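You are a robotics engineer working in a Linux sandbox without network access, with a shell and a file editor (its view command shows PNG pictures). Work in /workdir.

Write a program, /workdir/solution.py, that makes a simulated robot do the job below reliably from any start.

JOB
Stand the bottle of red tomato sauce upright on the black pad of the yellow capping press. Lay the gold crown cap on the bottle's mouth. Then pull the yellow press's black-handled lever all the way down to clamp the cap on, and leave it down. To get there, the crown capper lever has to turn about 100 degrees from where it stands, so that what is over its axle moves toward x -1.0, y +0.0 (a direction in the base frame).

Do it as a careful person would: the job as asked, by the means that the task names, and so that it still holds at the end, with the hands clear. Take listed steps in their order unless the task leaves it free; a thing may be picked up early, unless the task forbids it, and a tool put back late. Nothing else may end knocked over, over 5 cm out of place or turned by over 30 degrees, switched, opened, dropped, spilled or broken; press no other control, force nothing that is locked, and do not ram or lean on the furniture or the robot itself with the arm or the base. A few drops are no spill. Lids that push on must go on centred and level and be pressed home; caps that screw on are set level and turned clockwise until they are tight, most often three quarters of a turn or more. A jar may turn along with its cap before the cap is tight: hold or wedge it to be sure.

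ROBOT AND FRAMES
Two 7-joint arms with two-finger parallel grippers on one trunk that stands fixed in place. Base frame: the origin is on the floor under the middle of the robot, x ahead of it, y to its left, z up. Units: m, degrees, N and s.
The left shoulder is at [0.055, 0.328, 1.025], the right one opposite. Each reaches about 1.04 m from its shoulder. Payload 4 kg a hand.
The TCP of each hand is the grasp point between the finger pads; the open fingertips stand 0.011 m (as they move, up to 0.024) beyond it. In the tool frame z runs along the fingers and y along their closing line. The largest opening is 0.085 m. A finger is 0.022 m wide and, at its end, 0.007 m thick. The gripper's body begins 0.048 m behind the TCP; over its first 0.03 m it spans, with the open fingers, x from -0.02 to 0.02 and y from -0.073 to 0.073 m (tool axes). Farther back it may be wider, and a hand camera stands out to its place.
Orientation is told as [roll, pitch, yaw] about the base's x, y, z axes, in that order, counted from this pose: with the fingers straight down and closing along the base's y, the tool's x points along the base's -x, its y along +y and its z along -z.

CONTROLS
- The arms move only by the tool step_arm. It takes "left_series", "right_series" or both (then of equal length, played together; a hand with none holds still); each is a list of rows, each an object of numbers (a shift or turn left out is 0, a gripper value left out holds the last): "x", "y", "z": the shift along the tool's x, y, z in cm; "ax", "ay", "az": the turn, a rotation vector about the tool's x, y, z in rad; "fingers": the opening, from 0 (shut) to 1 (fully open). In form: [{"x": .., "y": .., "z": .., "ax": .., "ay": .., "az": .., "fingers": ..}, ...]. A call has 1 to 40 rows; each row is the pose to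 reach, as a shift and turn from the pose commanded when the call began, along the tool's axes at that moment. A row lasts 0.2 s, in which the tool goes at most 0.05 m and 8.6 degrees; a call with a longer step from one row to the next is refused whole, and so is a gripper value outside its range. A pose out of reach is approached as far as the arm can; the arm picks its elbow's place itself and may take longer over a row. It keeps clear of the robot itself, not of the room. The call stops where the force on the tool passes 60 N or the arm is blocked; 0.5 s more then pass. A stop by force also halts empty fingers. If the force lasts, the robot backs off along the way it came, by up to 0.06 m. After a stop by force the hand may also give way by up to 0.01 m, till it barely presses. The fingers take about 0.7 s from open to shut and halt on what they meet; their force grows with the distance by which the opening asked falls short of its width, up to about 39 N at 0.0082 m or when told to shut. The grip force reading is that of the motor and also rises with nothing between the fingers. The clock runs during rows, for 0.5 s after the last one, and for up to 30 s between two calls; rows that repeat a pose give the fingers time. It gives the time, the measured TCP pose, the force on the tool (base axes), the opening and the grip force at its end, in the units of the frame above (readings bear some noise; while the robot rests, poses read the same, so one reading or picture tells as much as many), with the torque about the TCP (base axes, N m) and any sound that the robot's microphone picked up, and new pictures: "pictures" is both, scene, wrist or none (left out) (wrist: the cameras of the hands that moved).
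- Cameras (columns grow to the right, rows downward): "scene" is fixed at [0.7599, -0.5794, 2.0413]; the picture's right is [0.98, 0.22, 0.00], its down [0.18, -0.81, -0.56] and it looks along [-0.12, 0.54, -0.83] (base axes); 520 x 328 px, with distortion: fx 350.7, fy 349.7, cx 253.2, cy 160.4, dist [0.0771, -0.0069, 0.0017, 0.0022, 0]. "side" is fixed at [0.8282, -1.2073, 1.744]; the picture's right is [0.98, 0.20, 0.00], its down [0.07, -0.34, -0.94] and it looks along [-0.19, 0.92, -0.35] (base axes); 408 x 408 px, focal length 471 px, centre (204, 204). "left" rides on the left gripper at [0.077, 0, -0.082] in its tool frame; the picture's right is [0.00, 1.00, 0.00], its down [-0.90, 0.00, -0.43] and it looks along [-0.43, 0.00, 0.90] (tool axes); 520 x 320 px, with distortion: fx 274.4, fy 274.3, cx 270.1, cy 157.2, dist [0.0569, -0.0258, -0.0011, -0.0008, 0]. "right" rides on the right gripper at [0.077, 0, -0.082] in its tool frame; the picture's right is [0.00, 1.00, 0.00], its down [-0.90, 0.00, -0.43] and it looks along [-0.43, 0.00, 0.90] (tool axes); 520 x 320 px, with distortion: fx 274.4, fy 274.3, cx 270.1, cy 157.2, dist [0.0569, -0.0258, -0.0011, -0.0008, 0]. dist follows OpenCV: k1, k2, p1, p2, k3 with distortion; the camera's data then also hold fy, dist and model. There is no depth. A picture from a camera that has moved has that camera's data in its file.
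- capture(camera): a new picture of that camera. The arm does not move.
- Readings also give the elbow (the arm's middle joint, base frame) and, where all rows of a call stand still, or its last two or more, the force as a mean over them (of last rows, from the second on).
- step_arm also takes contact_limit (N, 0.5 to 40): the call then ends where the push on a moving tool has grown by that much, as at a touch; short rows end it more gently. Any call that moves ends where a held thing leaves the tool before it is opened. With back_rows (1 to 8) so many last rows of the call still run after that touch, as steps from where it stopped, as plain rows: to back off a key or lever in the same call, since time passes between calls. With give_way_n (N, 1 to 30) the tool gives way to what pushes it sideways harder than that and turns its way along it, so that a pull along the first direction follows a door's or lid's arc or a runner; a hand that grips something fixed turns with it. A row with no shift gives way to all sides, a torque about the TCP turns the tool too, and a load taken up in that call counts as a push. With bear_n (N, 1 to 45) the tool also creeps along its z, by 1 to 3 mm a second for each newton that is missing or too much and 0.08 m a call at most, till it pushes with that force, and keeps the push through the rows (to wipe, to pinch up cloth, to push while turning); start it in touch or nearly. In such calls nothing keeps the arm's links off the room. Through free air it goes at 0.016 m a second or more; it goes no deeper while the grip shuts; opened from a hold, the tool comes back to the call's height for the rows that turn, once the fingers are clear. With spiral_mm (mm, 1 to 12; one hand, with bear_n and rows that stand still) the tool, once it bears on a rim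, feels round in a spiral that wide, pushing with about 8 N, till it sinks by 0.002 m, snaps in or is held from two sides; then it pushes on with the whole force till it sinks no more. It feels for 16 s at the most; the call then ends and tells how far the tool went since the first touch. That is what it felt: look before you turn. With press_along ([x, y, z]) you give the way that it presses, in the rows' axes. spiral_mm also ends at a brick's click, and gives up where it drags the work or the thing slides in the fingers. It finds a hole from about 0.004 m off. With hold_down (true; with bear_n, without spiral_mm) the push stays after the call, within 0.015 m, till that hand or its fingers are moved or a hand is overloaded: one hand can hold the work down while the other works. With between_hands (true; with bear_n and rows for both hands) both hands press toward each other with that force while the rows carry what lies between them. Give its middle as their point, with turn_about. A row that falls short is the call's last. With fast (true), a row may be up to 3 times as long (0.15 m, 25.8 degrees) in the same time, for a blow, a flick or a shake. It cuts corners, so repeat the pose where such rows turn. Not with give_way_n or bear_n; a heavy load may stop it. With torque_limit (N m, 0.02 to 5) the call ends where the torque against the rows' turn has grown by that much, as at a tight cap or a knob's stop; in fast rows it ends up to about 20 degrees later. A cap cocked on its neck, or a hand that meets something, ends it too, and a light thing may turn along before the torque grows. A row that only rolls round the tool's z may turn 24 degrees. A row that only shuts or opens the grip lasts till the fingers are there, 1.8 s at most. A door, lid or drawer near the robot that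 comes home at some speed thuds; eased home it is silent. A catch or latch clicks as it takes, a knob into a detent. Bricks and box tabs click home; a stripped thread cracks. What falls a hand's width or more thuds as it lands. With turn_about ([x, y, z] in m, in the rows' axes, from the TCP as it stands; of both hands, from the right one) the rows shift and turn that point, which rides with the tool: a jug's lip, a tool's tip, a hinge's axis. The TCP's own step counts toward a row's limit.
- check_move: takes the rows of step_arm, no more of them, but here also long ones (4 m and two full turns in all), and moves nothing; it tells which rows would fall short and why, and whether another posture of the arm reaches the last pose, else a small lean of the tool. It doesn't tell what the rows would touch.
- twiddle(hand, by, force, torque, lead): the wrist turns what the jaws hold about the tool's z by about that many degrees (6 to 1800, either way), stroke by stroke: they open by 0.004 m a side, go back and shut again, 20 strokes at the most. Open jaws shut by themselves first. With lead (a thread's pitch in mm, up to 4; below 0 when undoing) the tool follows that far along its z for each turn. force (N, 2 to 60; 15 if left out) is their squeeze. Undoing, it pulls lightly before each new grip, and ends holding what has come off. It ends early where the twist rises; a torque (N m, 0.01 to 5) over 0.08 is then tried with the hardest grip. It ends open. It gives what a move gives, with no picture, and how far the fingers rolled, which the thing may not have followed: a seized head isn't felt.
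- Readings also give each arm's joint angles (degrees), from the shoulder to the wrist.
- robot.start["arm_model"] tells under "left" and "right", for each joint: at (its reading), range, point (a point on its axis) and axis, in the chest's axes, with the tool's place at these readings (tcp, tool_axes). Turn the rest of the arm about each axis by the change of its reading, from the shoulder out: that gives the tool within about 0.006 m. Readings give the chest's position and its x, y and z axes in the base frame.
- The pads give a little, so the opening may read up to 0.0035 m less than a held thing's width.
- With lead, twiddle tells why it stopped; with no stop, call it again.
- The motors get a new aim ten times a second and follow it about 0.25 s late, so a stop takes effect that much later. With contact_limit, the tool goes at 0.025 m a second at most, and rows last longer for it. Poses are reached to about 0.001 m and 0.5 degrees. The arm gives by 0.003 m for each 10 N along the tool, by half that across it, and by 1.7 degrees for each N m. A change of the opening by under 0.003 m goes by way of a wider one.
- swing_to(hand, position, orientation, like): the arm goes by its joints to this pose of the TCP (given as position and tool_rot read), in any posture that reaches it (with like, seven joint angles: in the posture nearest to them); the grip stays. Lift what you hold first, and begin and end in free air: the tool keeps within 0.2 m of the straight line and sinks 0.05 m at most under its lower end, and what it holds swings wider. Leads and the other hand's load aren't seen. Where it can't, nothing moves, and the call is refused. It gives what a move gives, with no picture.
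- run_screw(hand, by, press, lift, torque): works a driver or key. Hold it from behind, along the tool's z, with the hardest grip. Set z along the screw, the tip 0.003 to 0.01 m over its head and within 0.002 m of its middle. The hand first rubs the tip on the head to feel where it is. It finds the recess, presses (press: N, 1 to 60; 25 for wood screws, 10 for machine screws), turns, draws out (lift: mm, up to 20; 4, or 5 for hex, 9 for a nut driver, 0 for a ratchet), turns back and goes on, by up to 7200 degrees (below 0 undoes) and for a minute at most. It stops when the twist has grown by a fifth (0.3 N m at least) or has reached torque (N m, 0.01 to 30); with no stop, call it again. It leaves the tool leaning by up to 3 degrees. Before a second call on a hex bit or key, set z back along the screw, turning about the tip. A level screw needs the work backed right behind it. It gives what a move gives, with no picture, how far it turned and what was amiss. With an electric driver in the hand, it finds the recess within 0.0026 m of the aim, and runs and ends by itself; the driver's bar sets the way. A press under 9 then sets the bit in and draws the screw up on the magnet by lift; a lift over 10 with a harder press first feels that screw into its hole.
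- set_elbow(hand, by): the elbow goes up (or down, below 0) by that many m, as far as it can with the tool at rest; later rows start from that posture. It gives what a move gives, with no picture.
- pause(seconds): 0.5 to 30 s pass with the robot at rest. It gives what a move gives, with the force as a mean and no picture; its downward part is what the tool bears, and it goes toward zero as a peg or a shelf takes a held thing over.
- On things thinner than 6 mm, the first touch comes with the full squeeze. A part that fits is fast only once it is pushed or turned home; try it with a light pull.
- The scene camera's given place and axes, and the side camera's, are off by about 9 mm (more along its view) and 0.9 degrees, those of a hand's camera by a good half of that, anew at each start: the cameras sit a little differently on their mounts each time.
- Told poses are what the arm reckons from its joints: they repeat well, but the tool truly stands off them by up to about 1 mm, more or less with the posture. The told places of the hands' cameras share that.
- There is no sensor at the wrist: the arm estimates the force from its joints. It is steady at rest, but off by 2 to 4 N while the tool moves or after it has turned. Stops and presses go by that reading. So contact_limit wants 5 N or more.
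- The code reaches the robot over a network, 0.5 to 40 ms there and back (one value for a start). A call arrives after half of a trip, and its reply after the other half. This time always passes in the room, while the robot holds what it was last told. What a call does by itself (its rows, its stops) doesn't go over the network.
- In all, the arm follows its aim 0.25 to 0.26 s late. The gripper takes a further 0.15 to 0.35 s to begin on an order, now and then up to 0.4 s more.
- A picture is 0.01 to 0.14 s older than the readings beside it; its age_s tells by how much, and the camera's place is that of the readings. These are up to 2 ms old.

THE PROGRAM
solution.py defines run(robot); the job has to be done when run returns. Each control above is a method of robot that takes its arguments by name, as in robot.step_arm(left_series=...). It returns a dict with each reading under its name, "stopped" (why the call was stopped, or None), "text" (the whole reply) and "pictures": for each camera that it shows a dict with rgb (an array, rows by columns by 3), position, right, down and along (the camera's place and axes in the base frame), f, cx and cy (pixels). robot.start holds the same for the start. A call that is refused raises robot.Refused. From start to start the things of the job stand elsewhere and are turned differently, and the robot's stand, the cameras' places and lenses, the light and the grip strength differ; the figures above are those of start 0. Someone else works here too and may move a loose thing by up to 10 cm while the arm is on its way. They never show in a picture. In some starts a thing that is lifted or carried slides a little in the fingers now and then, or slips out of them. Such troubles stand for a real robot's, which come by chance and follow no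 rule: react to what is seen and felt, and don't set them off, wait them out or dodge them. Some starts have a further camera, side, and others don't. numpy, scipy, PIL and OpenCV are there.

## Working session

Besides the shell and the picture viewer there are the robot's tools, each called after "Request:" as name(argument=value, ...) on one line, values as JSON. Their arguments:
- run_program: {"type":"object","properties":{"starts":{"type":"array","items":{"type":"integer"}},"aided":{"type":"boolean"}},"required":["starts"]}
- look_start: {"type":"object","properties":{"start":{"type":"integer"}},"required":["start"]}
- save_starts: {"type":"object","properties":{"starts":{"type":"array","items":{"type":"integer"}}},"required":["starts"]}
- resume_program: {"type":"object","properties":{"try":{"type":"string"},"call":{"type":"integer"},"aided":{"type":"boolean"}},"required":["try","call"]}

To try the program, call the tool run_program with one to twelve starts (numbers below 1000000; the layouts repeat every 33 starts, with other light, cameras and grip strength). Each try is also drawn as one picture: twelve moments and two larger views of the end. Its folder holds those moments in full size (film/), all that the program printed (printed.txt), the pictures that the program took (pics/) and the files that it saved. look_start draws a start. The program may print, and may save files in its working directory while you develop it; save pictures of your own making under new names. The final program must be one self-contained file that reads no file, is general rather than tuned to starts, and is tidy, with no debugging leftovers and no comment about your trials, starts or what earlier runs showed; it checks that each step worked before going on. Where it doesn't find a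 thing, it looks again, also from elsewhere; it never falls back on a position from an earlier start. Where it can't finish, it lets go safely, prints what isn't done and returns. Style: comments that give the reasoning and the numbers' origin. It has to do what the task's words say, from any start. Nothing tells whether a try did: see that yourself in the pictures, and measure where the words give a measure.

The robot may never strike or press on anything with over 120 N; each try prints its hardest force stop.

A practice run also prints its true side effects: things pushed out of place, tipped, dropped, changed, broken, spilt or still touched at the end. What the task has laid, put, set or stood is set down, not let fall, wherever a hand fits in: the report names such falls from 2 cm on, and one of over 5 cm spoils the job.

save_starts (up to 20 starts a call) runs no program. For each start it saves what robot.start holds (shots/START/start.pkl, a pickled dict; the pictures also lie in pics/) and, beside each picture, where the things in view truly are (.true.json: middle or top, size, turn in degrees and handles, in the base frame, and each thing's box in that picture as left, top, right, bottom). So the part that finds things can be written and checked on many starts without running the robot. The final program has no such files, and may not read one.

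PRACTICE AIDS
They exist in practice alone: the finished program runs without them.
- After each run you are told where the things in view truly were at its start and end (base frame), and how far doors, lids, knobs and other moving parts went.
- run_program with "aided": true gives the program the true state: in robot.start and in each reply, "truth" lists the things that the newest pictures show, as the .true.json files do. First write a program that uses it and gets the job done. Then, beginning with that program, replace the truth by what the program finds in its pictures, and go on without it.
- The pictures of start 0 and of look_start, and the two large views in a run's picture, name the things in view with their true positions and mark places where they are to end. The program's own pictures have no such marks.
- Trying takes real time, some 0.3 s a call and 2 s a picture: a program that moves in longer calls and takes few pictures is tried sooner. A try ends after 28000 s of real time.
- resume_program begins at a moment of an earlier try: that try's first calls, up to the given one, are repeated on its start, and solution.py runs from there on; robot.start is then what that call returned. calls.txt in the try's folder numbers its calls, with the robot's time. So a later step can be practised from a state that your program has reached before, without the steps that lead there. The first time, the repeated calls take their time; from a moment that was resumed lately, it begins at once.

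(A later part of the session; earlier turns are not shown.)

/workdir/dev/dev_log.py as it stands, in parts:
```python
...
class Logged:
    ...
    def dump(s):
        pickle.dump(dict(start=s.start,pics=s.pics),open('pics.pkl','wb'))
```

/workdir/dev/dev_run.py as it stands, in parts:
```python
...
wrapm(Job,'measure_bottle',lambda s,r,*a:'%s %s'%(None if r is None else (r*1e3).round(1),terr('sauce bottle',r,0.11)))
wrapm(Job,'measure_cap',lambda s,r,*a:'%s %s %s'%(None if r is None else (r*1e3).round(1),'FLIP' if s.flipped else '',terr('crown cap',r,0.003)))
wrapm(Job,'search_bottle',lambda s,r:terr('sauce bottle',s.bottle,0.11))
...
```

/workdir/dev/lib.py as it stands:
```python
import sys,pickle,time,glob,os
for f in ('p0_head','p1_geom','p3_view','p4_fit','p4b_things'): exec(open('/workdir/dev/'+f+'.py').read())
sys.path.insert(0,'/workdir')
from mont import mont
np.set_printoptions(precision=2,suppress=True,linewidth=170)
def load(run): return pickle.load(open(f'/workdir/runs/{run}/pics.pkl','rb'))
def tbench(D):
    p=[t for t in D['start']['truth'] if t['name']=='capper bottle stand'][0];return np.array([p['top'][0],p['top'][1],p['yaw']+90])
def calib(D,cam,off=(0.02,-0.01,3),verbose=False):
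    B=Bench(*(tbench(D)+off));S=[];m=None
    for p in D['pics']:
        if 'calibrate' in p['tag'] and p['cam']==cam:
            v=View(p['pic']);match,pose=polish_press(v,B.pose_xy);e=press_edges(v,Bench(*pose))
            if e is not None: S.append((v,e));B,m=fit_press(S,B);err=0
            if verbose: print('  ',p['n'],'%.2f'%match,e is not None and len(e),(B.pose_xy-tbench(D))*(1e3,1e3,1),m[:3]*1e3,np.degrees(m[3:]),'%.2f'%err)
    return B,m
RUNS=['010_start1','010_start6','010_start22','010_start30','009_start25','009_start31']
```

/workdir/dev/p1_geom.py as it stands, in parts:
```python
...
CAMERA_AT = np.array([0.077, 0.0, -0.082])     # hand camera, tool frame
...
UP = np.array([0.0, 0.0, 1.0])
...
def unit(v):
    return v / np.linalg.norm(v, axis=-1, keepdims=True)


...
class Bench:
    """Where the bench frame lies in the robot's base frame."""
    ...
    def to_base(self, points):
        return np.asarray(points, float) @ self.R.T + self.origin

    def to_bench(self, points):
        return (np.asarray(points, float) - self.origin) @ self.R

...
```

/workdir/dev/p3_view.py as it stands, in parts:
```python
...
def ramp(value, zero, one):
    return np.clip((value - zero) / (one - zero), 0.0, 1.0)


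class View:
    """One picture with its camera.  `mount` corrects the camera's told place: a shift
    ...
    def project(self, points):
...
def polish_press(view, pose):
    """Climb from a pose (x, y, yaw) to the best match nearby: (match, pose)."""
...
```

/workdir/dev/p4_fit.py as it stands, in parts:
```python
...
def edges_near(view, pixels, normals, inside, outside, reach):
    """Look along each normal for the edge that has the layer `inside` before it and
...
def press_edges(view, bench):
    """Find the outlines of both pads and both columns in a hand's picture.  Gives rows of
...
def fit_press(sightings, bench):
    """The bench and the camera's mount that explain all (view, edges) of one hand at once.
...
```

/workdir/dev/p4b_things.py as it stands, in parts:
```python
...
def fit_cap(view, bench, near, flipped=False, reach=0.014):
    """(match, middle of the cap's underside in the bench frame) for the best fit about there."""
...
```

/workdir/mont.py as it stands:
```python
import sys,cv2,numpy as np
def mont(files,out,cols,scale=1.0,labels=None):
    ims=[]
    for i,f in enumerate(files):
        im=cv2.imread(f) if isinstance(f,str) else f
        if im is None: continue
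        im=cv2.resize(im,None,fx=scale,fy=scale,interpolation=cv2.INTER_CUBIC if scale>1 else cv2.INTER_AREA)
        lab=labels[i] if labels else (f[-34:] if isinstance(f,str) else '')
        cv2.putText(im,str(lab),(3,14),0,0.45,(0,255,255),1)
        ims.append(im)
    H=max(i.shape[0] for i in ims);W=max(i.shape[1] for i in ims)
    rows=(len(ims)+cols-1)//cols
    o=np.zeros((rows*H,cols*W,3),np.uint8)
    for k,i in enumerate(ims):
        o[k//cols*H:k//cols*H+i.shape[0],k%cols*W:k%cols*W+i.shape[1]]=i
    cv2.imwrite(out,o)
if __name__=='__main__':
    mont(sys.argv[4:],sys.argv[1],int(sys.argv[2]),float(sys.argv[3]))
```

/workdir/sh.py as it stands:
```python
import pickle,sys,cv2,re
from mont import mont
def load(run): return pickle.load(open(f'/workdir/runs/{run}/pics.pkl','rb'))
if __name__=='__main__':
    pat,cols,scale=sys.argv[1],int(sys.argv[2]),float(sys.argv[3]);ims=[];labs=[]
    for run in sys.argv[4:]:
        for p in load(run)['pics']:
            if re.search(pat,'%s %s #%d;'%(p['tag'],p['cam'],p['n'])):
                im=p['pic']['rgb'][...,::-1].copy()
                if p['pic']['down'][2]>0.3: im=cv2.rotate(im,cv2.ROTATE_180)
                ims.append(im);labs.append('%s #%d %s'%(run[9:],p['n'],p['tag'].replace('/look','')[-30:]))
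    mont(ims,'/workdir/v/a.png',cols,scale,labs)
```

```bash
cd /workdir; for s in 1 5 6 8; do echo == $s; grep -v 'cap_spots\|grip 0\|begin_w\|carry_cap True\|force \[\|look_at\|press_edges' runs/015_start$s/detail.txt | sed 's/  */ /g' | awk '/fit_cap|fit_bottle|spot_bottle/{printf "%s%s ", $2,($NF=="F"?"F":"");next}{print}' | cut -c1-150 | head -26; done; python3 sh.py 'put_cap_on' 4 0.75 015_start{1,2,3,4,5,6,7,8}
```

```text
== 1
#21 t=36 calibrate right True [0.5 0.1 0. ] (1.0s)
0.51 0.95 0.81 0.50 0.27 0.40 0.81 #28 t=45 search_bottle true [-119. -156. -0.] tilt 0 err [-2. 12.2 0. ] (1.1s)
0.77 #35 t=59 measure_bottle [-118.5 -155.7 0. ] true [-119. -156. -0.] tilt 0 err [ 0.3 -0.2 0. ] (0.0s)
#36 t=60 approach None (0.0s)
0.66 #39 t=63 measure_bottle [-118.3 -155.8 0. ] true [-119. -156. -0.] tilt 0 err [ 0.4 -0.2 0. ] (0.0s)
0.71 #41 t=65 measure_bottle [-118.3 -156.1 0. ] true [-119. -156. -0.] tilt 0 err [ 0.5 -0.5 0. ] (0.0s)
#42 t=67 approach [-0.1 -0.4 0. ] (0.1s)
 STOP #61 t=91 stand_bottle/carry_bottle/set_down/shift stopped in row 10 (right hand): the force on the tool changed by as much as was asked; the com
0.61 #65 t=97 measure_bottle [ 0.1 1. 10. ] true [-1. 1. 10.] tilt 0 err [0.8 0.3 0. ] (0.0s)
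#65 t=97 carry_bottle (0.1s)
0.77 0.73F #72 t=109 measure_cap [-162.6 273.1 0. ] true [-163. 274. 0.] tilt 0 err [ 0.1 -1.3 -0. ] (0.0s)
#90 t=147 calibrate left True [ 1.2 -0.8 0.1] (0.9s)
0.76 0.46F #97 t=159 measure_cap [-165.4 273.2 0. ] true [-163. 274. 0.] tilt 0 err [-2.8 -1.1 -0. ] (0.0s)
0.83 0.31F #99 t=161 measure_cap [-165. 273.7 0. ] true [-163. 274. 0.] tilt 0 err [-2.4 -0.7 -0. ] (0.0s)
#100 t=162 approach [-1.3 2.2 0. ] (0.1s)
0.00 0.00F #111 t=178 measure_cap None true [ 4. 2. 230.] tilt 0 (0.1s)
#112 t=180 put_cap_on (0.2s)
0.78 0.65F #120 t=191 measure_cap [ -0.3 1.3 230. ] true [ 4. 2. 230.] tilt 0 err [-3.8 -0.8 0. ] (0.0s)
#132 t=217 pull_lever (0.4s)
 pressed to 104.4 [ 0.3 -3.5 28.5] None
== 5
#17 t=26 calibrate left True [ 2. -0.8 -0.2] (0.8s)
0.77 0.65 0.95 0.28 0.29 0.30 0.88 #23 t=32 search_bottle true [ -25. -367. -0.] tilt 0 err [ 8.3 -14.7 0. ] (1.1s)
0.67 #28 t=41 measure_bottle [ -25. -369. 0.] true [ -25. -367. -0.] tilt 0 err [ 0. -2. 0.] (0.0s)
#29 t=41 approach None (0.0s)
0.57 #33 t=46 measure_bottle [ -24.6 -369.3 0. ] true [ -25. -367. -0.] tilt 0 err [ 0.4 -2.3 0. ] (0.0s)
0.46 #35 t=48 measure_bottle [ -24.8 -368.7 0. ] true [ -25. -367. -0.] tilt 0 err [ 0.2 -1.7 0. ] (0.0s)
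#36 t=50 approach [0.2 0.4 0. ] (0.1s)
0.42 #70 t=91 measure_bottle [ 0.9 -2.4 10. ] true [ 1. 0. 10.] tilt 0 err [-0.1 -2.4 0. ] (0.0s)
#70 t=91 carry_bottle (0.1s)
0.71 0.41F #76 t=100 measure_cap [103.6 111.9 0. ] true [107. 111. 0.] tilt 0 err [-3.4 0.9 -0. ] (0.0s)
0.69 0.45F #79 t=104 measure_cap [104.4 111.5 0. ] true [107. 111. 0.] tilt 0 err [-2.6 0.5 -0. ] (0.0s)
0.84 0.38F #81 t=106 measure_cap [105.5 111.3 0. ] true [107. 111. 0.] tilt 0 err [-1.5 0.3 -0. ] (0.0s)
#82 t=108 approach [ 1.9 -0.6 0. ] (0.1s)
0.74 0.33F #93 t=124 measure_cap [ 1.2 -3.6 230. ] true [ 2. -4. 230.] tilt 0 err [-0.8 0.4 0. ] (0.0s)
#94 t=126 put_cap_on (0.1s)
#107 t=155 pull_lever (0.4s)
 STOP #113 t=176 press_lever stopped in row 36 (left hand): the force on the tool changed by as much as was asked; the commanded pose now l [[-1.1, 1.
 pressed to 103.4 [-1.1 1.8 2.2] stopped in row 36 (left hand): the force on the tool changed
#116 t=179 press_lever (0.2s)
== 6
#15 t=23 calibrate right True [ -0.1 1.2 -360.1] (0.8s)
0.98 0.98 0.29 0.27 0.29 0.28 0.98 #25 t=35 search_bottle true [-121. -264. -0.] tilt 0 err [11. -3.5 0. ] (1.2s)
0.80 #30 t=46 measure_bottle [-120.8 -264.2 0. ] true [-121. -264. -0.] tilt 0 err [ 0.2 -0.2 0. ] (0.0s)
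0.69 #32 t=48 measure_bottle [-121.5 -264. 0. ] true [-121. -264. -0.] tilt 0 err [-0.5 -0. 0. ] (0.0s)
#33 t=50 approach [ 3.5 11.5 0. ] (0.1s)
 STOP #38 t=57 stand_bottle/carry_bottle/set_down/shift stopped in row 2 (right hand): the force on the tool changed by as much as was asked; the comm
 STOP #39 t=58 stand_bottle/carry_bottle/set_down/shift stopped in row 2 (right hand): the force on the tool changed by as much as was asked; the comm
 STOP #63 t=85 stand_bottle/carry_bottle/set_down/shift stopped in row 11 (right hand): the force on the tool changed by as much as was asked; the com
 STOP #64 t=86 stand_bottle/carry_bottle/set_down/shift stopped in row 3 (right hand): the force on the tool changed by as much as was asked; the comm
0.69 #67 t=90 measure_bottle [ 2.9 -12.7 10. ] true [ 2. -13. 10.] tilt 0 err [0.9 0.3 0. ] (0.0s)
#67 t=90 carry_bottle (0.1s)
0.80 #70 t=92 measure_bottle [ 3.3 -12.7 10. ] true [ 2. -13. 10.] tilt 0 err [1.3 0.3 0. ] (0.0s)
0.70 #72 t=94 measure_bottle [ 2.7 -13.2 10. ] true [ 2. -13. 10.] tilt 0 err [ 0.7 -0.2 0. ] (0.0s)
#73 t=96 approach [-0.5 0.2 0. ] (0.1s)
 STOP #82 t=106 stand_bottle/carry_bottle/set_down/shift stopped in row 5 (right hand): the force on the tool changed by as much as was asked; the com
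 STOP #83 t=108 stand_bottle/carry_bottle/set_down/shift stopped in row 1 (right hand): the force on the tool changed by as much as was asked; the com
0.72 #86 t=111 measure_bottle [ 0.3 0.2 10. ] true [-1. -0. 10.] tilt 0 err [1.3 0.2 0. ] (0.0s)
#86 t=111 carry_bottle (0.1s)
0.69 0.57F #92 t=117 measure_cap [-132.1 -62.2 0. ] true [-130. -62. 0.] tilt 0 err [-2.1 -0.2 -0. ] (0.0s)
0.79 0.58F #97 t=127 measure_cap [-131.8 -63. 0. ] true [-130. -62. 0.] tilt 0 err [-1.8 -1. -0. ] (0.0s)
0.88 0.44F #99 t=129 measure_cap [-131. -63. 0.] true [-130. -62. 0.] tilt 0 err [-1. -1. -0.] (0.0s)
#100 t=130 approach [-0.8 -1.1 0. ] (0.1s)
0.63 0.28F #111 t=143 measure_cap [ 4.7 -0.4 230. ] true [ 2. 0. 230.] tilt 0 err [ 2.7 -0.4 0. ] (0.0s)
#112 t=145 put_cap_on (0.1s)
0.00 0.30F #115 t=148 measure_cap None true [ 2. 0. 230.] tilt 0 (0.1s)
#116 t=149 approach None (0.1s)
== 8
#16 t=24 calibrate left True [-1.6 -0.9 -0.2] (1.0s)
0.69 0.29 0.37 0.27 0.29 0.29 0.80 #22 t=32 search_bottle true [ 69. -343. -0.] tilt 0 err [18.5 0.5 0. ] (1.2s)
0.43 #28 t=43 measure_bottle [ 68.6 -342.4 0. ] true [ 69. -343. -0.] tilt 0 err [-0.4 0.6 0. ] (0.0s)
#29 t=44 approach None (0.0s)
0.52 #32 t=47 measure_bottle [ 68.6 -342.2 0. ] true [ 69. -343. -0.] tilt 0 err [-0.4 0.8 0. ] (0.0s)
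0.35 0.78 0.35 #34 t=49 measure_bottle None true [ 69. -343. -0.] tilt 0 (0.2s)
#35 t=50 approach None (0.2s)
0.66 0.66 0.83 #41 t=57 search_bottle true [ 69. -343. -0.] tilt 0 err [ 2. -4. 0.] (0.8s)
0.48 #45 t=64 measure_bottle [ 68.3 -342.4 0. ] true [ 69. -343. -0.] tilt 0 err [-0.7 0.6 0. ] (0.0s)
0.37 #47 t=65 measure_bottle [ 67.7 -341.8 0. ] true [ 69. -343. -0.] tilt 0 err [-1.3 1.2 0. ] (0.0s)
#48 t=67 approach [-3.3 5.2 0. ] (0.1s)
 STOP #77 t=101 stand_bottle/carry_bottle/set_down/shift stopped in row 10 (left hand): the force on the tool changed by as much as was asked; the com
 STOP #78 t=102 stand_bottle/carry_bottle/set_down/shift stopped in row 1 (left hand): the force on the tool changed by as much as was asked; the comm
0.54 #81 t=105 measure_bottle [ 2.1 -1.7 10. ] true [ 3. -1. 10.] tilt 0 err [-0.9 -0.7 0. ] (0.0s)
#81 t=105 carry_bottle (0.1s)
0.80 0.59F #86 t=110 measure_cap [-149.2 -16.5 0. ] true [-149. -16. 0.] tilt 0 err [-0.2 -0.5 -0. ] (0.0s)
0.92 0.69F #89 t=115 measure_cap [-149.4 -16.4 0. ] true [-149. -16. 0.] tilt 0 err [-0.4 -0.4 -0. ] (0.0s)
0.88 0.34F #91 t=117 measure_cap [-149.9 -15.9 0. ] true [-149. -16. 0.] tilt 0 err [-0.9 0.1 -0. ] (0.0s)
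#92 t=118 approach [-0.7 0.5 0. ] (0.1s)
0.70 0.00F #103 t=131 measure_cap [ 3.5 -1.9 230. ] true [ 4. -2. 230.] tilt 0 err [-0.5 0.1 0. ] (0.0s)
#104 t=132 put_cap_on (0.1s)
#119 t=166 pull_lever (0.7s)
 STOP #124 t=184 press_lever stopped in row 34 (left hand): the force on the tool changed by as much as was asked; the commanded pose now l [[-0.3, 0.
 pressed to 103.6 [-0.3 0.6 3.6] stopped in row 34 (left hand): the force on the tool changed
#127 t=187 press_lever (0.2s)
```

View /workdir/v/a.png

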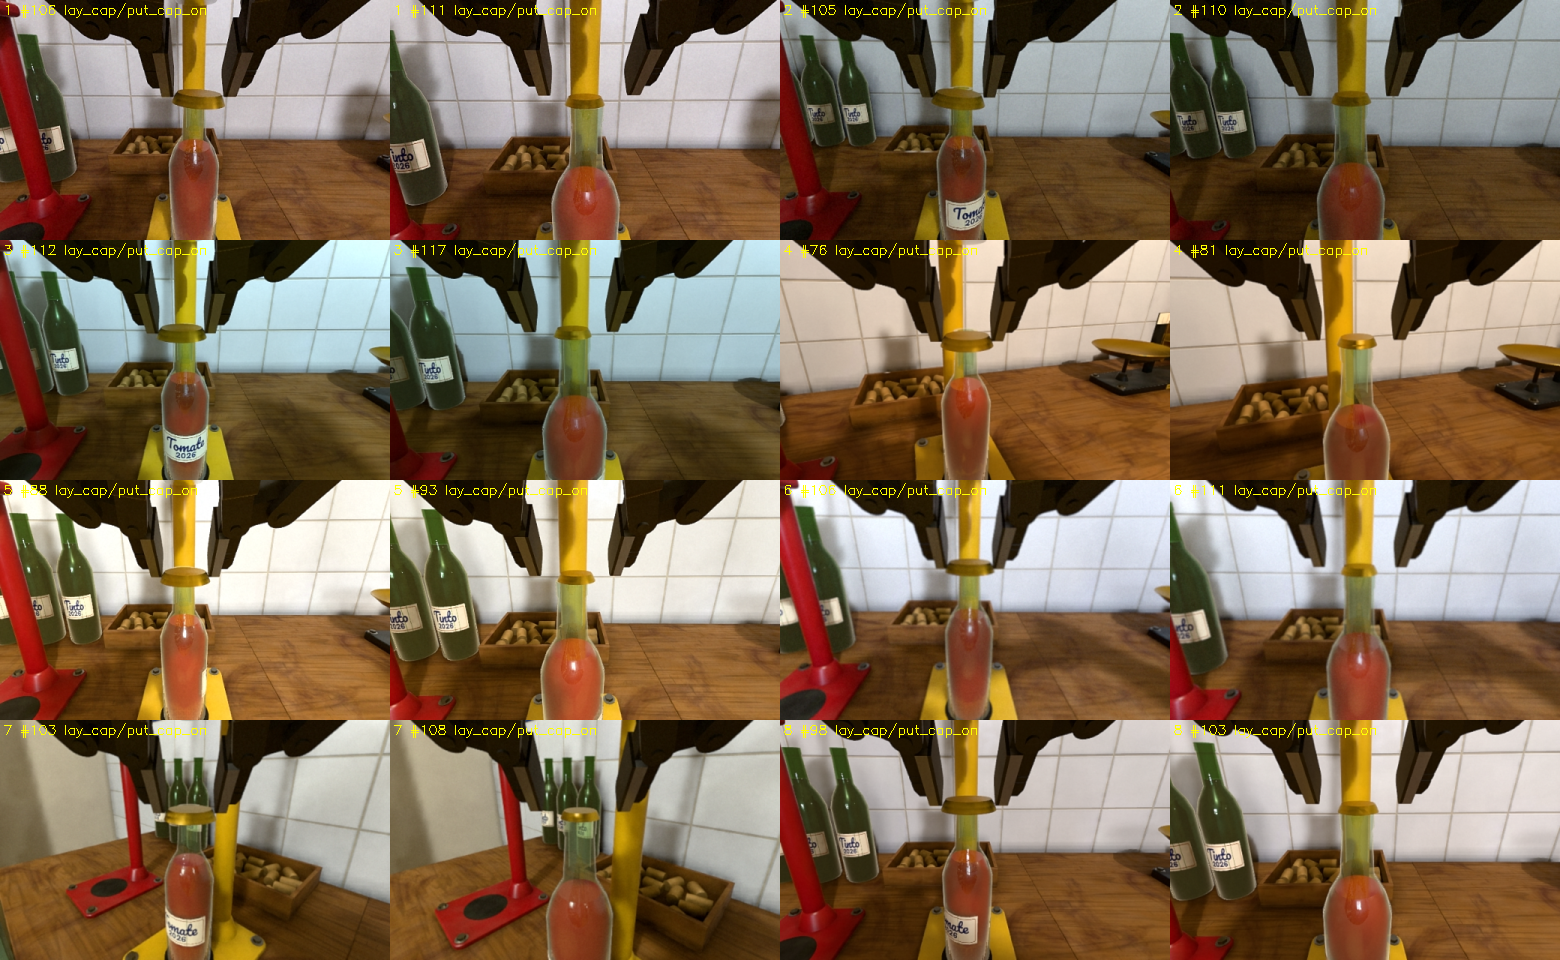

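```bash
cd /workdir/dev; cat f2.py; cat > f3.py <<'E'
from lib import *
ims=[];labs=[]
for r,k in (('015_start5','approach'),('015_start3','approach'),('015_start5','calib'),('015_start3','calib')):
    D=load(r);p=[p for p in D['pics'] if k in p['tag']][0]
    im=p['pic']['rgb'][...,::-1].astype(np.float32);im=(255*(im/255)**0.6).astype(np.uint8)
    ims.append(im[170:320,110:430].copy());labs.append(r+p['cam'])
mont(ims,'/workdir/v/a.png',2,2.5,labs)
E
python3 f3.py
```

```text
from lib import *
RUNS=['010_start1','010_start6','010_start22','010_start30']+['011_start%d'%i for i in (0,1,5,6,18,20)]
names='yi yo xn xf zt zs yf'.split();d=np.array([.0425,.050,.011,-.011,.011,.011,.0425])
def fingers(d):
    yi,yo,xn,xf,zt,zs,yf=d;S=[]
    for s in(-1,1):
        S+=[np.linspace((xn,s*(yi+.002),zs),(xn,s*(yo-.001),zs),6),np.linspace((xn-.005,s*yi,zt),(xf+.005,s*yi,zt),8),
            np.linspace((xf,s*yf,zt-.005),(xf,s*yf,zt-.028),14),np.linspace((xn,s*yo,zt-.001),(xn,s*yo,zt-.009),6)]
    return S
def contrast(view,colour,px,N,b):
    c=lambda o:np.linalg.norm(view.read(colour,px+o)-view.read(colour,px-o),axis=-1)
    return np.tanh((c(1.3*b*N)-c(1.3*b*N[...,::-1]*(1,-1)))/0.12)
sets=[]
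for r in RUNS:
    D=load(r)
    for cam in('left','right'):
        B=Bench(*tbench(D));S=[];poses=[]
        for p in D['pics']:
            if 'calibrate' in p['tag'] and p['cam']==cam:
                v=View(p['pic']);e=press_edges(v,Bench(*polish_press(v,B.pose_xy)[1]))
                if e is not None: S.append((v,e));poses.append(p['pose'])
        if not S: continue
        B,m,err=fit_press(S,B)
        sh=around(np.zeros(3),.0048,.0006);sh=np.vstack([sh+(0,0,z) for z in np.arange(-.006,.0061,.001)]);sc=0
        for (v,e),(p,R) in zip(S,poses):
            v.place(m);seg=[p+s@R.T for s in fingers(d)];N=np.vstack([unit(np.gradient(v.project(s),axis=0)) for s in seg])[:,::-1]*(1,-1)
            px=v.project(np.vstack(seg)-(sh@v.axes.T)[:,None]);sc=sc+contrast(v,cv2.GaussianBlur(np.log(v.rgb+15),(0,0),1.2),px,N,1.2).mean(1)/len(S)
        print(r,cam,len(S),'%.2f'%sc.max(),sh[sc.argmax()]*1e3)
        m0=m.copy();m[:3]+=sh[sc.argmax()];sets.append(dict(r=r,cam=cam,S=S,poses=poses,x=np.r_[B.pose_xy,m],m0=m0,tb=tbench(D)))
n=len(d);X=np.r_[d,np.concatenate([s['x'] for s in sets])]
for reach in(3,2,1.5):
    for i,s in enumerate(sets):
        s['F']=[]
        for (v,e),(p,R) in zip(s['S'],s['poses']):
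            v.place(X[n+9*i+3:][:6]);seg=[p+q@R.T for q in fingers(X[:n])];N=np.vstack([unit(np.gradient(v.project(q),axis=0)) for q in seg])[:,::-1]*(1,-1)
            px=v.project(np.vstack(seg));one=np.ones_like(v.tint);dd,ok=edges_near(v,px,N,one,one,reach);s['F'].append((N,(px*N).sum(1)+dd,ok))
    def res(X,raw=False):
        F=np.vstack(fingers(X[:n]));o=[];f=[]
        for i,s in enumerate(sets):
            x=X[n+9*i:][:9]
            for (v,e),(p,R),(N,t,ok) in zip(s['S'],s['poses'],s['F']):
                o.append(edge_errors(v,e,Bench(*x[:3]),x[3:]));q=(v.project(p+F@R.T)*N).sum(1)-t;o.append(q[ok]*0.5);f.append(np.where(ok,q,np.nan))
        return np.array(f) if raw else np.r_[np.concatenate(o),(X[:n]-d)*300]
    from scipy.sparse import lil_matrix
    X=least_squares(res,X,loss='soft_l1',f_scale=0.4,x_scale=np.r_[[1e-3]*n,np.tile(np.r_[1e-3,1e-3,.2,[1e-3]*6],len(sets))],max_nfev=12).x
    print(dict(zip(names,(X[:n]*1e3).round(2).tolist())))
f=res(X,True);print(np.nanmedian(f,0),np.nanmedian(np.abs(f)),np.isnan(f).mean())
for i,s in enumerate(sets):
    x=X[n+9*i:][:9];print(s['r'],s['cam'],(x[:3]-s['tb'])*(1e3,1e3,1),x[3:6]*1e3,np.degrees(x[6:]),'was',s['m0'][:3]*1e3,np.degrees(s['m0'][3:]))
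```

View /workdir/v/a.png

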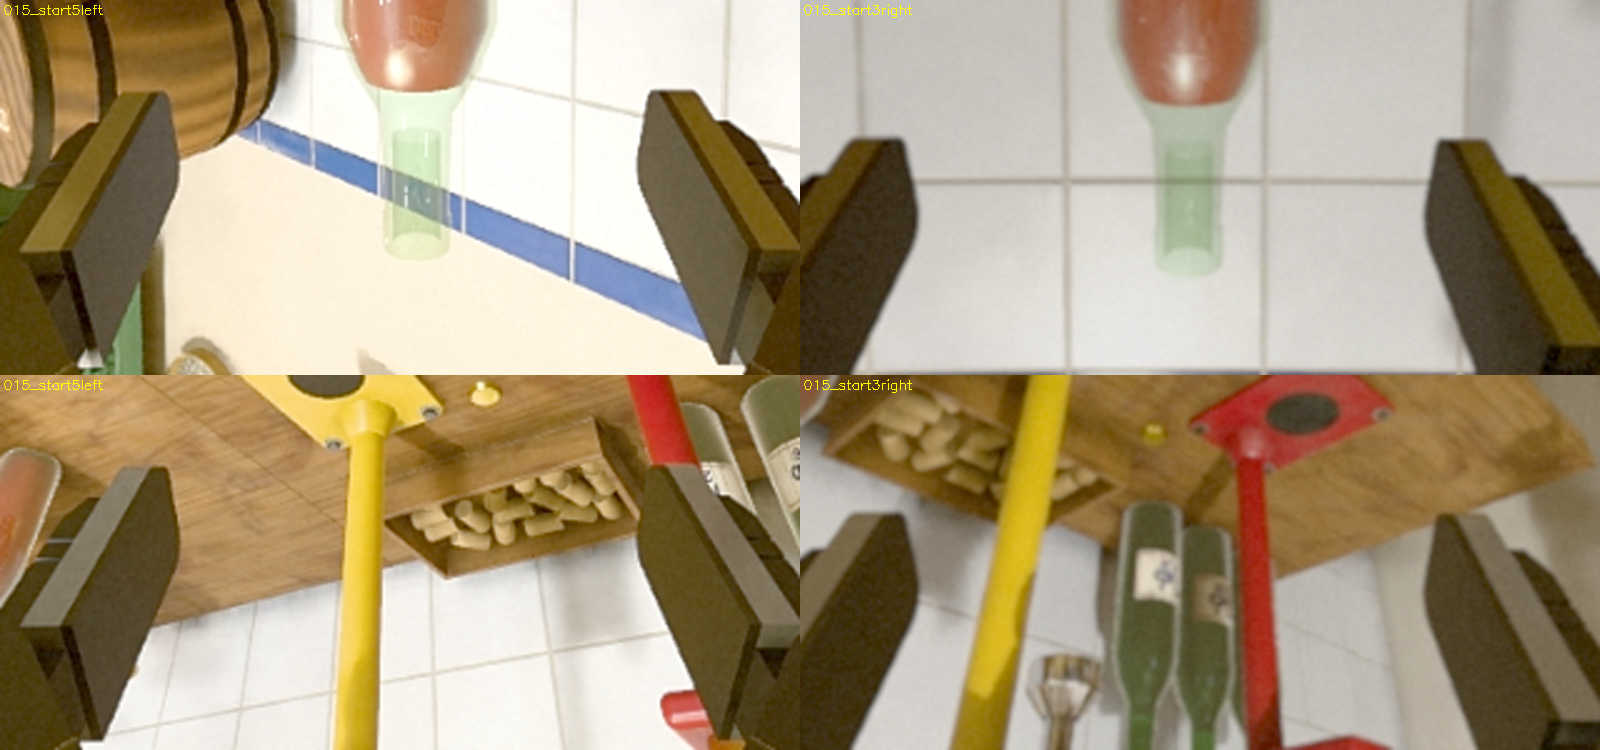

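```bash
cd /workdir/dev; cat > f4.py <<'E'
from lib import *
RUNS=['010_start1','010_start6','010_start22','010_start30']+['011_start%d'%i for i in (0,1,5,6,18,20)]+['014_start0']+['015_start%d'%i for i in range(1,9)]
sets=[]
for r in RUNS:
    D=load(r)
    for cam in('left','right'):
        B=Bench(*tbench(D));S=[];poses=[]
        for p in D['pics']:
            if 'calibrate' in p['tag'] and p['cam']==cam:
                v=View(p['pic']);e=press_edges(v,Bench(*polish_press(v,B.pose_xy)[1]))
                if e is not None: S.append((v,e));poses.append(p['pose'])
        if len(S)<2: continue
        B,m=fit_press(S,B)
        near=[p for p in D['pics'] if p['cam']==cam and 'approach' in p['tag']]
        sets.append(dict(r=r,cam=cam,S=[(p['pic'],) for p in D['pics'] if 'calibrate' in p['tag'] and p['cam']==cam],B=B.pose_xy,m=m,tb=tbench(D),near=near,
            sight=[(v.rgb.astype(np.uint8),e) for v,e in S],pics=[p for p in D['pics'] if 'calibrate' in p['tag'] and p['cam']==cam]))
pickle.dump(sets,open('/tmp/sets.pkl','wb'));print(len(sets))
E
python3 f4.py; cat > f5.py <<'E'
from lib import *
sets=pickle.load(open('/tmp/sets.pkl','rb'))
def fingers():
    S=[]
    for s in(-1,1):
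        S+=[np.linspace((.011,s*.0445,.011),(.011,s*.0485,.011),4),np.linspace((.006,s*.0425,.011),(-.007,s*.0425,.011),7),np.linspace((-.011,s*.0425,.006),(-.011,s*.0425,-.014),9)]
    return S
def normals(v,p,R):
    N=[]
    for q in fingers():
        n=unit(np.gradient(v.project(p+q@R.T),axis=0))[:,::-1]*(1,-1)
        c=v.project(p+R@np.array([0,np.sign(q[0,1])*.046,-.005]))
        N.append(n*np.sign(((v.project(p+q@R.T)-c)*n).sum(1))[:,None])
    return np.vstack(N)
F=np.vstack(fingers());rows=[]
for s in sets:
    d=[]
    for q in s['pics']:
        v=View(q['pic'],s['m']);p,R=q['pose'];N=normals(v,p,R);px=v.project(p+F@R.T)
        one=np.ones_like(v.tint);dd,ok=edges_near(v,px,N,ramp(v.bright,130,90),one,6);d.append(np.where(ok,dd,np.nan))
    s['d']=np.nanmedian(d,0);rows.append(s['d'])
    if s is sets[0]: print(np.array(d))
rows=np.array(rows);np.set_printoptions(precision=1)
print(np.nanmedian(rows,0));print(np.nanstd(rows,0))
base=np.nanmedian(rows,0)
for s in sets:
    q=s['pics'][0];v=View(q['pic'],s['m']);p,R=q['pose'];N=normals(v,p,R);P=p+F@R.T;px=v.project(P);ok=~np.isnan(s['d'])
    f=lambda t:(((v.project(P+v.axes@t)-px)*N).sum(1)-(s['d']-base))[ok]
    t=least_squares(f,np.zeros(3),loss='soft_l1',f_scale=.3,x_scale=1e-3).x
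    errs=[];TB=Bench(*s['tb']);B=Bench(*s['B'])
    for q in s['near']:
        v2=View(q['pic'],s['m'])
        if 'cap' in q['tag'] and 'crown cap' in q['truth']:
            c=np.array(q['truth']['crown cap']['centre'])-.003*UP;d=np.linalg.norm(v2.position-c)
            if 0.128<d<0.16 and c[2]<0.9:
                sc,e=fit_cap(v2,B,B.to_bench(c))
                if sc>.6: errs.append('cap %s'%((B.to_base(e)-c)@v2.axes*1e3))
    print(s['r'][1:],s['cam'][0],'fing',t*1e3,'res %.2f'%np.median(np.abs(f(t))),*errs[:2])
E
python3 f5.py 2>&1 | grep -v Warn
```

```text
25
  s['d']=np.nanmedian(d,0);rows.append(s['d'])
[[  nan   nan   nan   nan   nan  1.55  2.62  2.24  1.96  2.17  2.24  6.75  7.27  4.18  7.69  7.75   nan -1.88 -2.61   nan   nan   nan   nan   nan   nan -6.05   nan
  -7.44 -7.94 -7.74 -6.34 -5.7  -4.99 -4.6  -4.93 -4.93 -5.17 -5.39 -5.45 -5.75]
 [  nan  1.52   nan -4.14 -3.94 -2.19 -2.08 -2.26 -1.89 -1.9  -1.77  1.59  2.5   2.48  2.61  2.68  2.68  3.05  3.01  2.98   nan   nan   nan   nan -4.33 -3.55 -3.43
  -3.82 -3.6  -3.5  -3.78 -1.8  -1.18 -1.26 -1.25 -1.21 -1.07 -1.29  4.54 -1.41]
 [-6.2  -6.06 -6.16 -6.    0.13 -0.08 -0.21 -0.12  0.22  0.17  0.09  1.18  1.57  1.37  1.61  1.63  1.56  1.71  2.16  6.65 -4.99 -4.86 -4.93 -4.91 -4.05 -3.94 -4.3
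  -4.12 -3.86 -4.13 -3.99 -3.98 -4.03 -3.95 -3.93 -4.18 -4.21 -4.31 -4.7  -4.74]
 [  nan   nan   nan   nan  1.83  3.49  3.5   3.54  3.54  3.51  3.5   6.34  6.65  6.72  7.02  7.24  7.42 -0.36   nan  7.86 -5.41 -1.85   nan   nan -5.53 -7.97 -4.58
  -7.97   nan -8.     nan -6.59 -6.55 -6.67 -6.63 -6.75 -7.1  -7.01 -7.5  -5.32]]
[-4.8 -4.6 -4.3 -4.2  0.3  0.4  0.2  0.3  0.2  0.1  0.2 -0.2 -0.3 -0.4 -0.3 -0.3 -0.3 -0.2 -0.4 -0.3 -4.5 -4.8 -4.3 -4.   0.7  0.5  0.3  0.4  0.5  0.3  0.  -0.4 -0.4
 -0.6 -0.3 -0.5 -0.6 -0.5 -0.2 -0.4]
[1.3 1.7 1.7 1.7 1.7 1.5 1.5 1.6 1.6 1.6 1.5 1.5 1.7 1.7 1.7 1.8 1.6 1.5 1.6 2.1 0.9 1.8 2.1 1.9 1.8 1.8 1.8 1.8 1.5 1.8 1.5 1.4 1.4 1.4 1.4 1.5 1.5 1.6 1.7 1.7]
10_start1 l fing [ 1.5  0.2 -1.9] res 0.46 cap [ 1.7 -0.8 -1.7]
10_start1 r fing [-0.2 -0.1  0. ] res 0.18
10_start6 r fing [-0.7  0.  -0.7] res 0.14 cap [ 0.1 -0.6 -2.2] cap [ 0.3 -1.  -1.9]
10_start22 l fing [ 0.1 -0.1  0.3] res 0.17
10_start30 r fing [ 1.1  0.4 -2.1] res 0.14
11_start0 r fing [ 0.  -0.2 -0.4] res 0.24 cap [-0.3 -0.8 -1.6]
11_start1 l fing [ 0.5 -0.1  0.3] res 0.36 cap [-0.9 -3.3 -0.6]
11_start1 r fing [-0.1 -0.   0.4] res 0.16
11_start5 l fing [ 0.5 -0.2  1.7] res 0.29 cap [0.3 0.2 1.7] cap [-0.2 -0.   0.3]
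11_start6 r fing [-1.   0.4 -1.1] res 0.13 cap [-0.2 -0.5 -2.5] cap [-0.4 -1.2 -3.6]
11_start18 l fing [-0.  -0.5 -1.1] res 0.18
11_start18 r fing [-0.1 -0.  -0.5] res 0.10
11_start20 l fing [-0.4 -0.4 -1.1] res 0.58 cap [-1.2 -1.1 -1.6]
14_start0 r fing [-0.1  0.1 -0.8] res 0.14 cap [-0.2 -0.5 -1.5]
15_start1 l fing [ 0.2  0.4 -0.2] res 0.51 cap [-0.4 -2.8 -0.9]
15_start1 r fing [-0.3 -0.2  0.9] res 0.16
15_start2 l fing [0.1 0.3 0.4] res 0.16 cap [-0.9  0.3 -0.3]
15_start3 l fing [ 0.4 -0.1 -1. ] res 0.34 cap [ 0.3  0.4 -2. ] cap [ 0.2  0.5 -1.9]
15_start3 r fing [ 0.6  0.5 -0.3] res 0.16
15_start4 l fing [-0.1  0.8  0.9] res 0.21 cap [0.8 0.3 0.3]
15_start5 l fing [ 0.4 -0.4  1.6] res 0.20 cap [-0.7 -0.7  1.2]
15_start6 r fing [-0.9  0.1 -1.2] res 0.25 cap [-0.5 -0.8 -2.2]
15_start7 l fing [ 0.6 -0.7  0.3] res 0.45
15_start7 r fing [-0.5 -0.2 -1. ] res 0.29 cap [ 0.4 -2.1 -1.6] cap [ 0.1 -2.3 -1.6]
15_start8 l fing [-0.2  0.1 -1.3] res 0.46 cap [-0.8 -0.4 -2.6]
```

```bash
cd /workdir/dev; cat > f6.py <<'E'
from lib import *
for r in ['010_start1','011_start1','015_start1','015_start5','015_start7']:
    D=load(r)
    for q in D['pics']:
        if q['pose'] is not None and ('calib' in q['tag'] or 'approach' in q['tag']):
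            v=View(q['pic']);p,R=q['pose'];A=R.T@v.axes;ref=np.array([[0,1,0],[-np.cos(np.radians(25.5)),0,-np.sin(np.radians(25.5))],[-np.sin(np.radians(25.5)),0,np.cos(np.radians(25.5))]]).T
            if r in('010_start1','015_start1','015_start7'):print(r,q['n'],q['cam'][0],q['tag'][-16:-5],(R.T@(v.position-p)-CAMERA_AT)*1e3,np.degrees(Rotation.from_matrix(ref.T@A).as_rotvec()),q['width'],q['pic'].get('age_s'))
print({k:v for k,v in q['pic'].items() if k!='rgb'})
E
python3 f6.py
```

```text
010_start1 3 r w/calibrate [ 0.42 -0.2   0.9 ] [-0.02  0.04 -0.02] 0.0853 0.056
010_start1 7 r w/calibrate [-0.3  -0.1   0.66] [0.05 0.02 0.02] 0.0853 0.045
010_start1 12 r w/calibrate [-0.48 -0.02  0.74] [ 0.04 -0.02 -0.03] 0.0853 0.047
010_start1 20 r w/calibrate [-0.17  0.47  0.88] [-0.   -0.07 -0.02] 0.0853 0.057
010_start1 29 r le/approach [0.5  0.06 0.82] [ 0.   -0.02  0.04] 0.0853 0.035
010_start1 31 r le/approach [ 0.55 -0.56  0.39] [-0.    0.05  0.04] 0.0853 0.043
010_start1 33 r le/approach [ 0.03 -0.16  0.94] [-0.01  0.05  0.05] 0.0853 0.051
010_start1 59 l w/calibrate [-1.18  0.63  0.08] [ 0.   -0.01  0.01] 0.0853 0.038
010_start1 62 l w/calibrate [-0.44 -1.42  0.18] [-0.05  0.04  0.05] 0.0853 0.05
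010_start1 66 l w/calibrate [ 1.19 -0.74  0.88] [ 0.04 -0.06  0.02] 0.0853 0.027
010_start1 70 l w/calibrate [-0.17  0.8   0.45] [ 0.06  0.05 -0.03] 0.0853 0.036
010_start1 79 l ap/approach [0.41 1.38 0.92] [-0.01  0.03 -0.03] 0.044 0.045
010_start1 81 l ap/approach [0.1  1.24 0.81] [-0.05 -0.01  0.01] 0.044 0.053
010_start1 83 l ap/approach [0.27 1.16 1.08] [0.06 0.03 0.01] 0.044 0.03
015_start1 3 r s/calibrate [ 0.27 -0.33  0.88] [ 0.02  0.04 -0.01] 0.0853 0.032
015_start1 6 r s/calibrate [-0.14  0.06  0.53] [-0.01  0.02 -0.01] 0.0853 0.046
015_start1 16 r s/calibrate [-0.31 -0.1   0.64] [-0.   -0.02 -0.04] 0.0853 0.042
015_start1 21 r s/calibrate [0.22 0.14 1.08] [-0.04 -0.01  0.05] 0.0853 0.028
015_start1 35 r le/approach [ 0.33 -0.18  0.59] [-0.01  0.08  0.04] 0.0853 0.044
015_start1 39 r le/approach [ 0.57 -0.34  1.1 ] [0.02 0.   0.01] 0.0853 0.03
015_start1 41 r le/approach [ 0.17 -0.12  0.74] [-0.    0.03  0.  ] 0.0853 0.025
015_start1 79 l k/calibrate [-1.17  0.67  0.39] [-0.06  0.01 -0.01] 0.0853 0.039
015_start1 82 l k/calibrate [-0.81 -1.13  0.3 ] [ 0.01 -0.04  0.03] 0.0853 0.056
015_start1 85 l k/calibrate [ 0.89 -0.95  0.68] [ 0.05 -0.02  0.07] 0.0853 0.032
015_start1 90 l k/calibrate [0.24 1.27 1.01] [0.03 0.02 0.04] 0.0853 0.046
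015_start1 97 l ap/approach [0.28 0.99 1.03] [ 0.03  0.04 -0.02] 0.044 0.033
015_start1 99 l ap/approach [0.63 1.29 1.25] [0.02 0.01 0.01] 0.044 0.038
015_start7 6 r s/calibrate [0.11 0.12 1.11] [0.03 0.   0.06] 0.0851 0.016
015_start7 9 r s/calibrate [-0.18 -0.33  1.05] [-0.05  0.05  0.02] 0.0851 0.029
015_start7 15 r s/calibrate [-0.42 -0.2   0.74] [-0.03  0.07  0.06] 0.0851 0.017
015_start7 19 r s/calibrate [-0.33  0.04  0.71] [ 0.06 -0.03 -0.  ] 0.0851 0.02
015_start7 35 r le/approach [ 0.59 -0.43  0.45] [-0.02  0.06  0.03] 0.0851 0.036
015_start7 37 r le/approach [0.5  0.04 0.71] [-0.04 -0.    0.03] 0.0851 0.035
015_start7 80 r ap/approach [0.14 0.06 0.91] [0.01 0.01 0.06] 0.0435 0.029
015_start7 82 r ap/approach [ 0.27 -0.02  0.91] [-0.05  0.1   0.03] 0.0435 0.014
015_start7 94 r ap/approach [ 0.05 -0.06  0.71] [0.01 0.   0.04] 0.0445 0.02
015_start7 96 r ap/approach [0.32 0.03 1.01] [ 0.04 -0.01  0.05] 0.0445 0.038
015_start7 133 l k/calibrate [ 0.82 -0.81  0.65] [-0.03  0.   -0.01] 0.0851 0.017
015_start7 136 l k/calibrate [0.84 0.92 0.45] [ 0.02  0.04 -0.01] 0.0851 0.033
015_start7 139 l k/calibrate [-0.56  1.05  0.27] [-0.04  0.02  0.05] 0.0851 0.042
015_start7 143 l k/calibrate [-0.97 -0.2  -0.2 ] [ 0.05  0.01 -0.07] 0.0851 0.026
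{'position': array([0.63, 0.08, 1.45]), 'right': array([-0.43, -0.9 ,  0.  ]), 'down': array([-0.79,  0.37, -0.49]), 'along': array([ 0.44, -0.21, -0.87]), 'f': 274.4, 'cx': 270.1, 'cy': 157.2, 'fy': 274.3, 'dist': array([ 0.06, -0.03, -0.  , -0.  ,  0.  ]), 'model': 'radial', 'age_s': 0.031}
```

```bash
cd /workdir/dev; cat > f6.py <<'E'
from lib import *
for r in ['015_start1','015_start5','015_start7','015_start3']:
    D=load(r)
    for cam in('left','right'):
        Q=[q for q in D['pics'] if q['cam']==cam]
        if not Q: continue
        A=np.vstack([np.c_[q['pose'][1],np.eye(3)] for q in Q]);b=np.concatenate([q['pic']['position']-q['pose'][0] for q in Q])
        x=np.linalg.lstsq(A,b,rcond=None)[0];print(r,cam,len(Q),x*1e3,(A@x-b).std()*1e3)
        if r=='015_start1' and cam=='left':
            for q in Q: print('   ',q['n'],(q['pic']['position']-q['pose'][0]-q['pose'][1]@x[:3])*1e3,q['pic']['position'].tolist(),q['pose'][0].tolist())
print(Q[0]['pic']['right'].tolist())
E
python3 f6.py
```

```text
015_start1 left 11 [ 77.    -0.02 -81.44   0.85   0.86  -0.59] 0.14126404226279107
    79 [ 0.75  0.84 -0.77] [0.6034, 0.2322, 1.1223] [0.6912, 0.1918, 1.0669]
    82 [ 0.79  0.93 -0.68] [0.7366, 0.2499, 1.2003] [0.7574, 0.2025, 1.1013]
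    85 [ 0.79  0.8  -0.64] [0.835, 0.339, 1.1229] [0.8081, 0.2452, 1.0667]
    90 [ 0.94  0.89 -0.51] [0.6037, 0.2319, 1.1227] [0.6797, 0.1543, 1.0957]
    97 [ 0.68  0.75 -0.54] [0.7574, 0.3111, 0.9868] [0.8487, 0.2464, 0.984]
    99 [ 0.78  1.05 -0.94] [0.7887, 0.2901, 0.9223] [0.8799, 0.2251, 0.9199]
    106 [ 1.09  0.45 -0.55] [0.6486, 0.0737, 1.1288] [0.7272, -0.0055, 1.1264]
    111 [ 0.9   0.95 -0.45] [0.6989, 0.0255, 1.1268] [0.777, -0.0549, 1.1245]
    120 [ 0.89  1.09 -0.46] [0.7043, 0.0206, 1.2785] [0.7335, -0.0103, 1.1752]
    132 [ 0.9   0.82 -0.53] [0.5082, 0.1515, 1.3857] [0.5687, 0.0896, 1.3151]
    143 [ 0.86  0.84 -0.41] [0.6131, 0.049, 1.4223] [0.6236, 0.0358, 1.3119]
015_start1 right 10 [ 77.1   -0.04 -81.46   0.1   -0.24  -0.35] 0.14380696632081866
015_start5 left 16 [ 76.9    0.05 -81.52   0.78  -0.55  -0.46] 0.16569663299295617
015_start7 left 5 [ 76.72   0.03 -80.94  -1.4   -0.16  -0.03] 0.12314926561705182
015_start7 right 17 [ 76.92  -0.12 -81.48   0.06   0.21  -0.51] 0.14124246655584047
015_start3 left 10 [ 76.83   0.04 -81.3    0.63   0.48  -0.23] 0.13360601185594276
015_start3 right 11 [ 76.88  -0.02 -81.56  -0.01  -0.13  -0.49] 0.1657989371409299
[-0.7184, 0.6957, 0.0004]
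```

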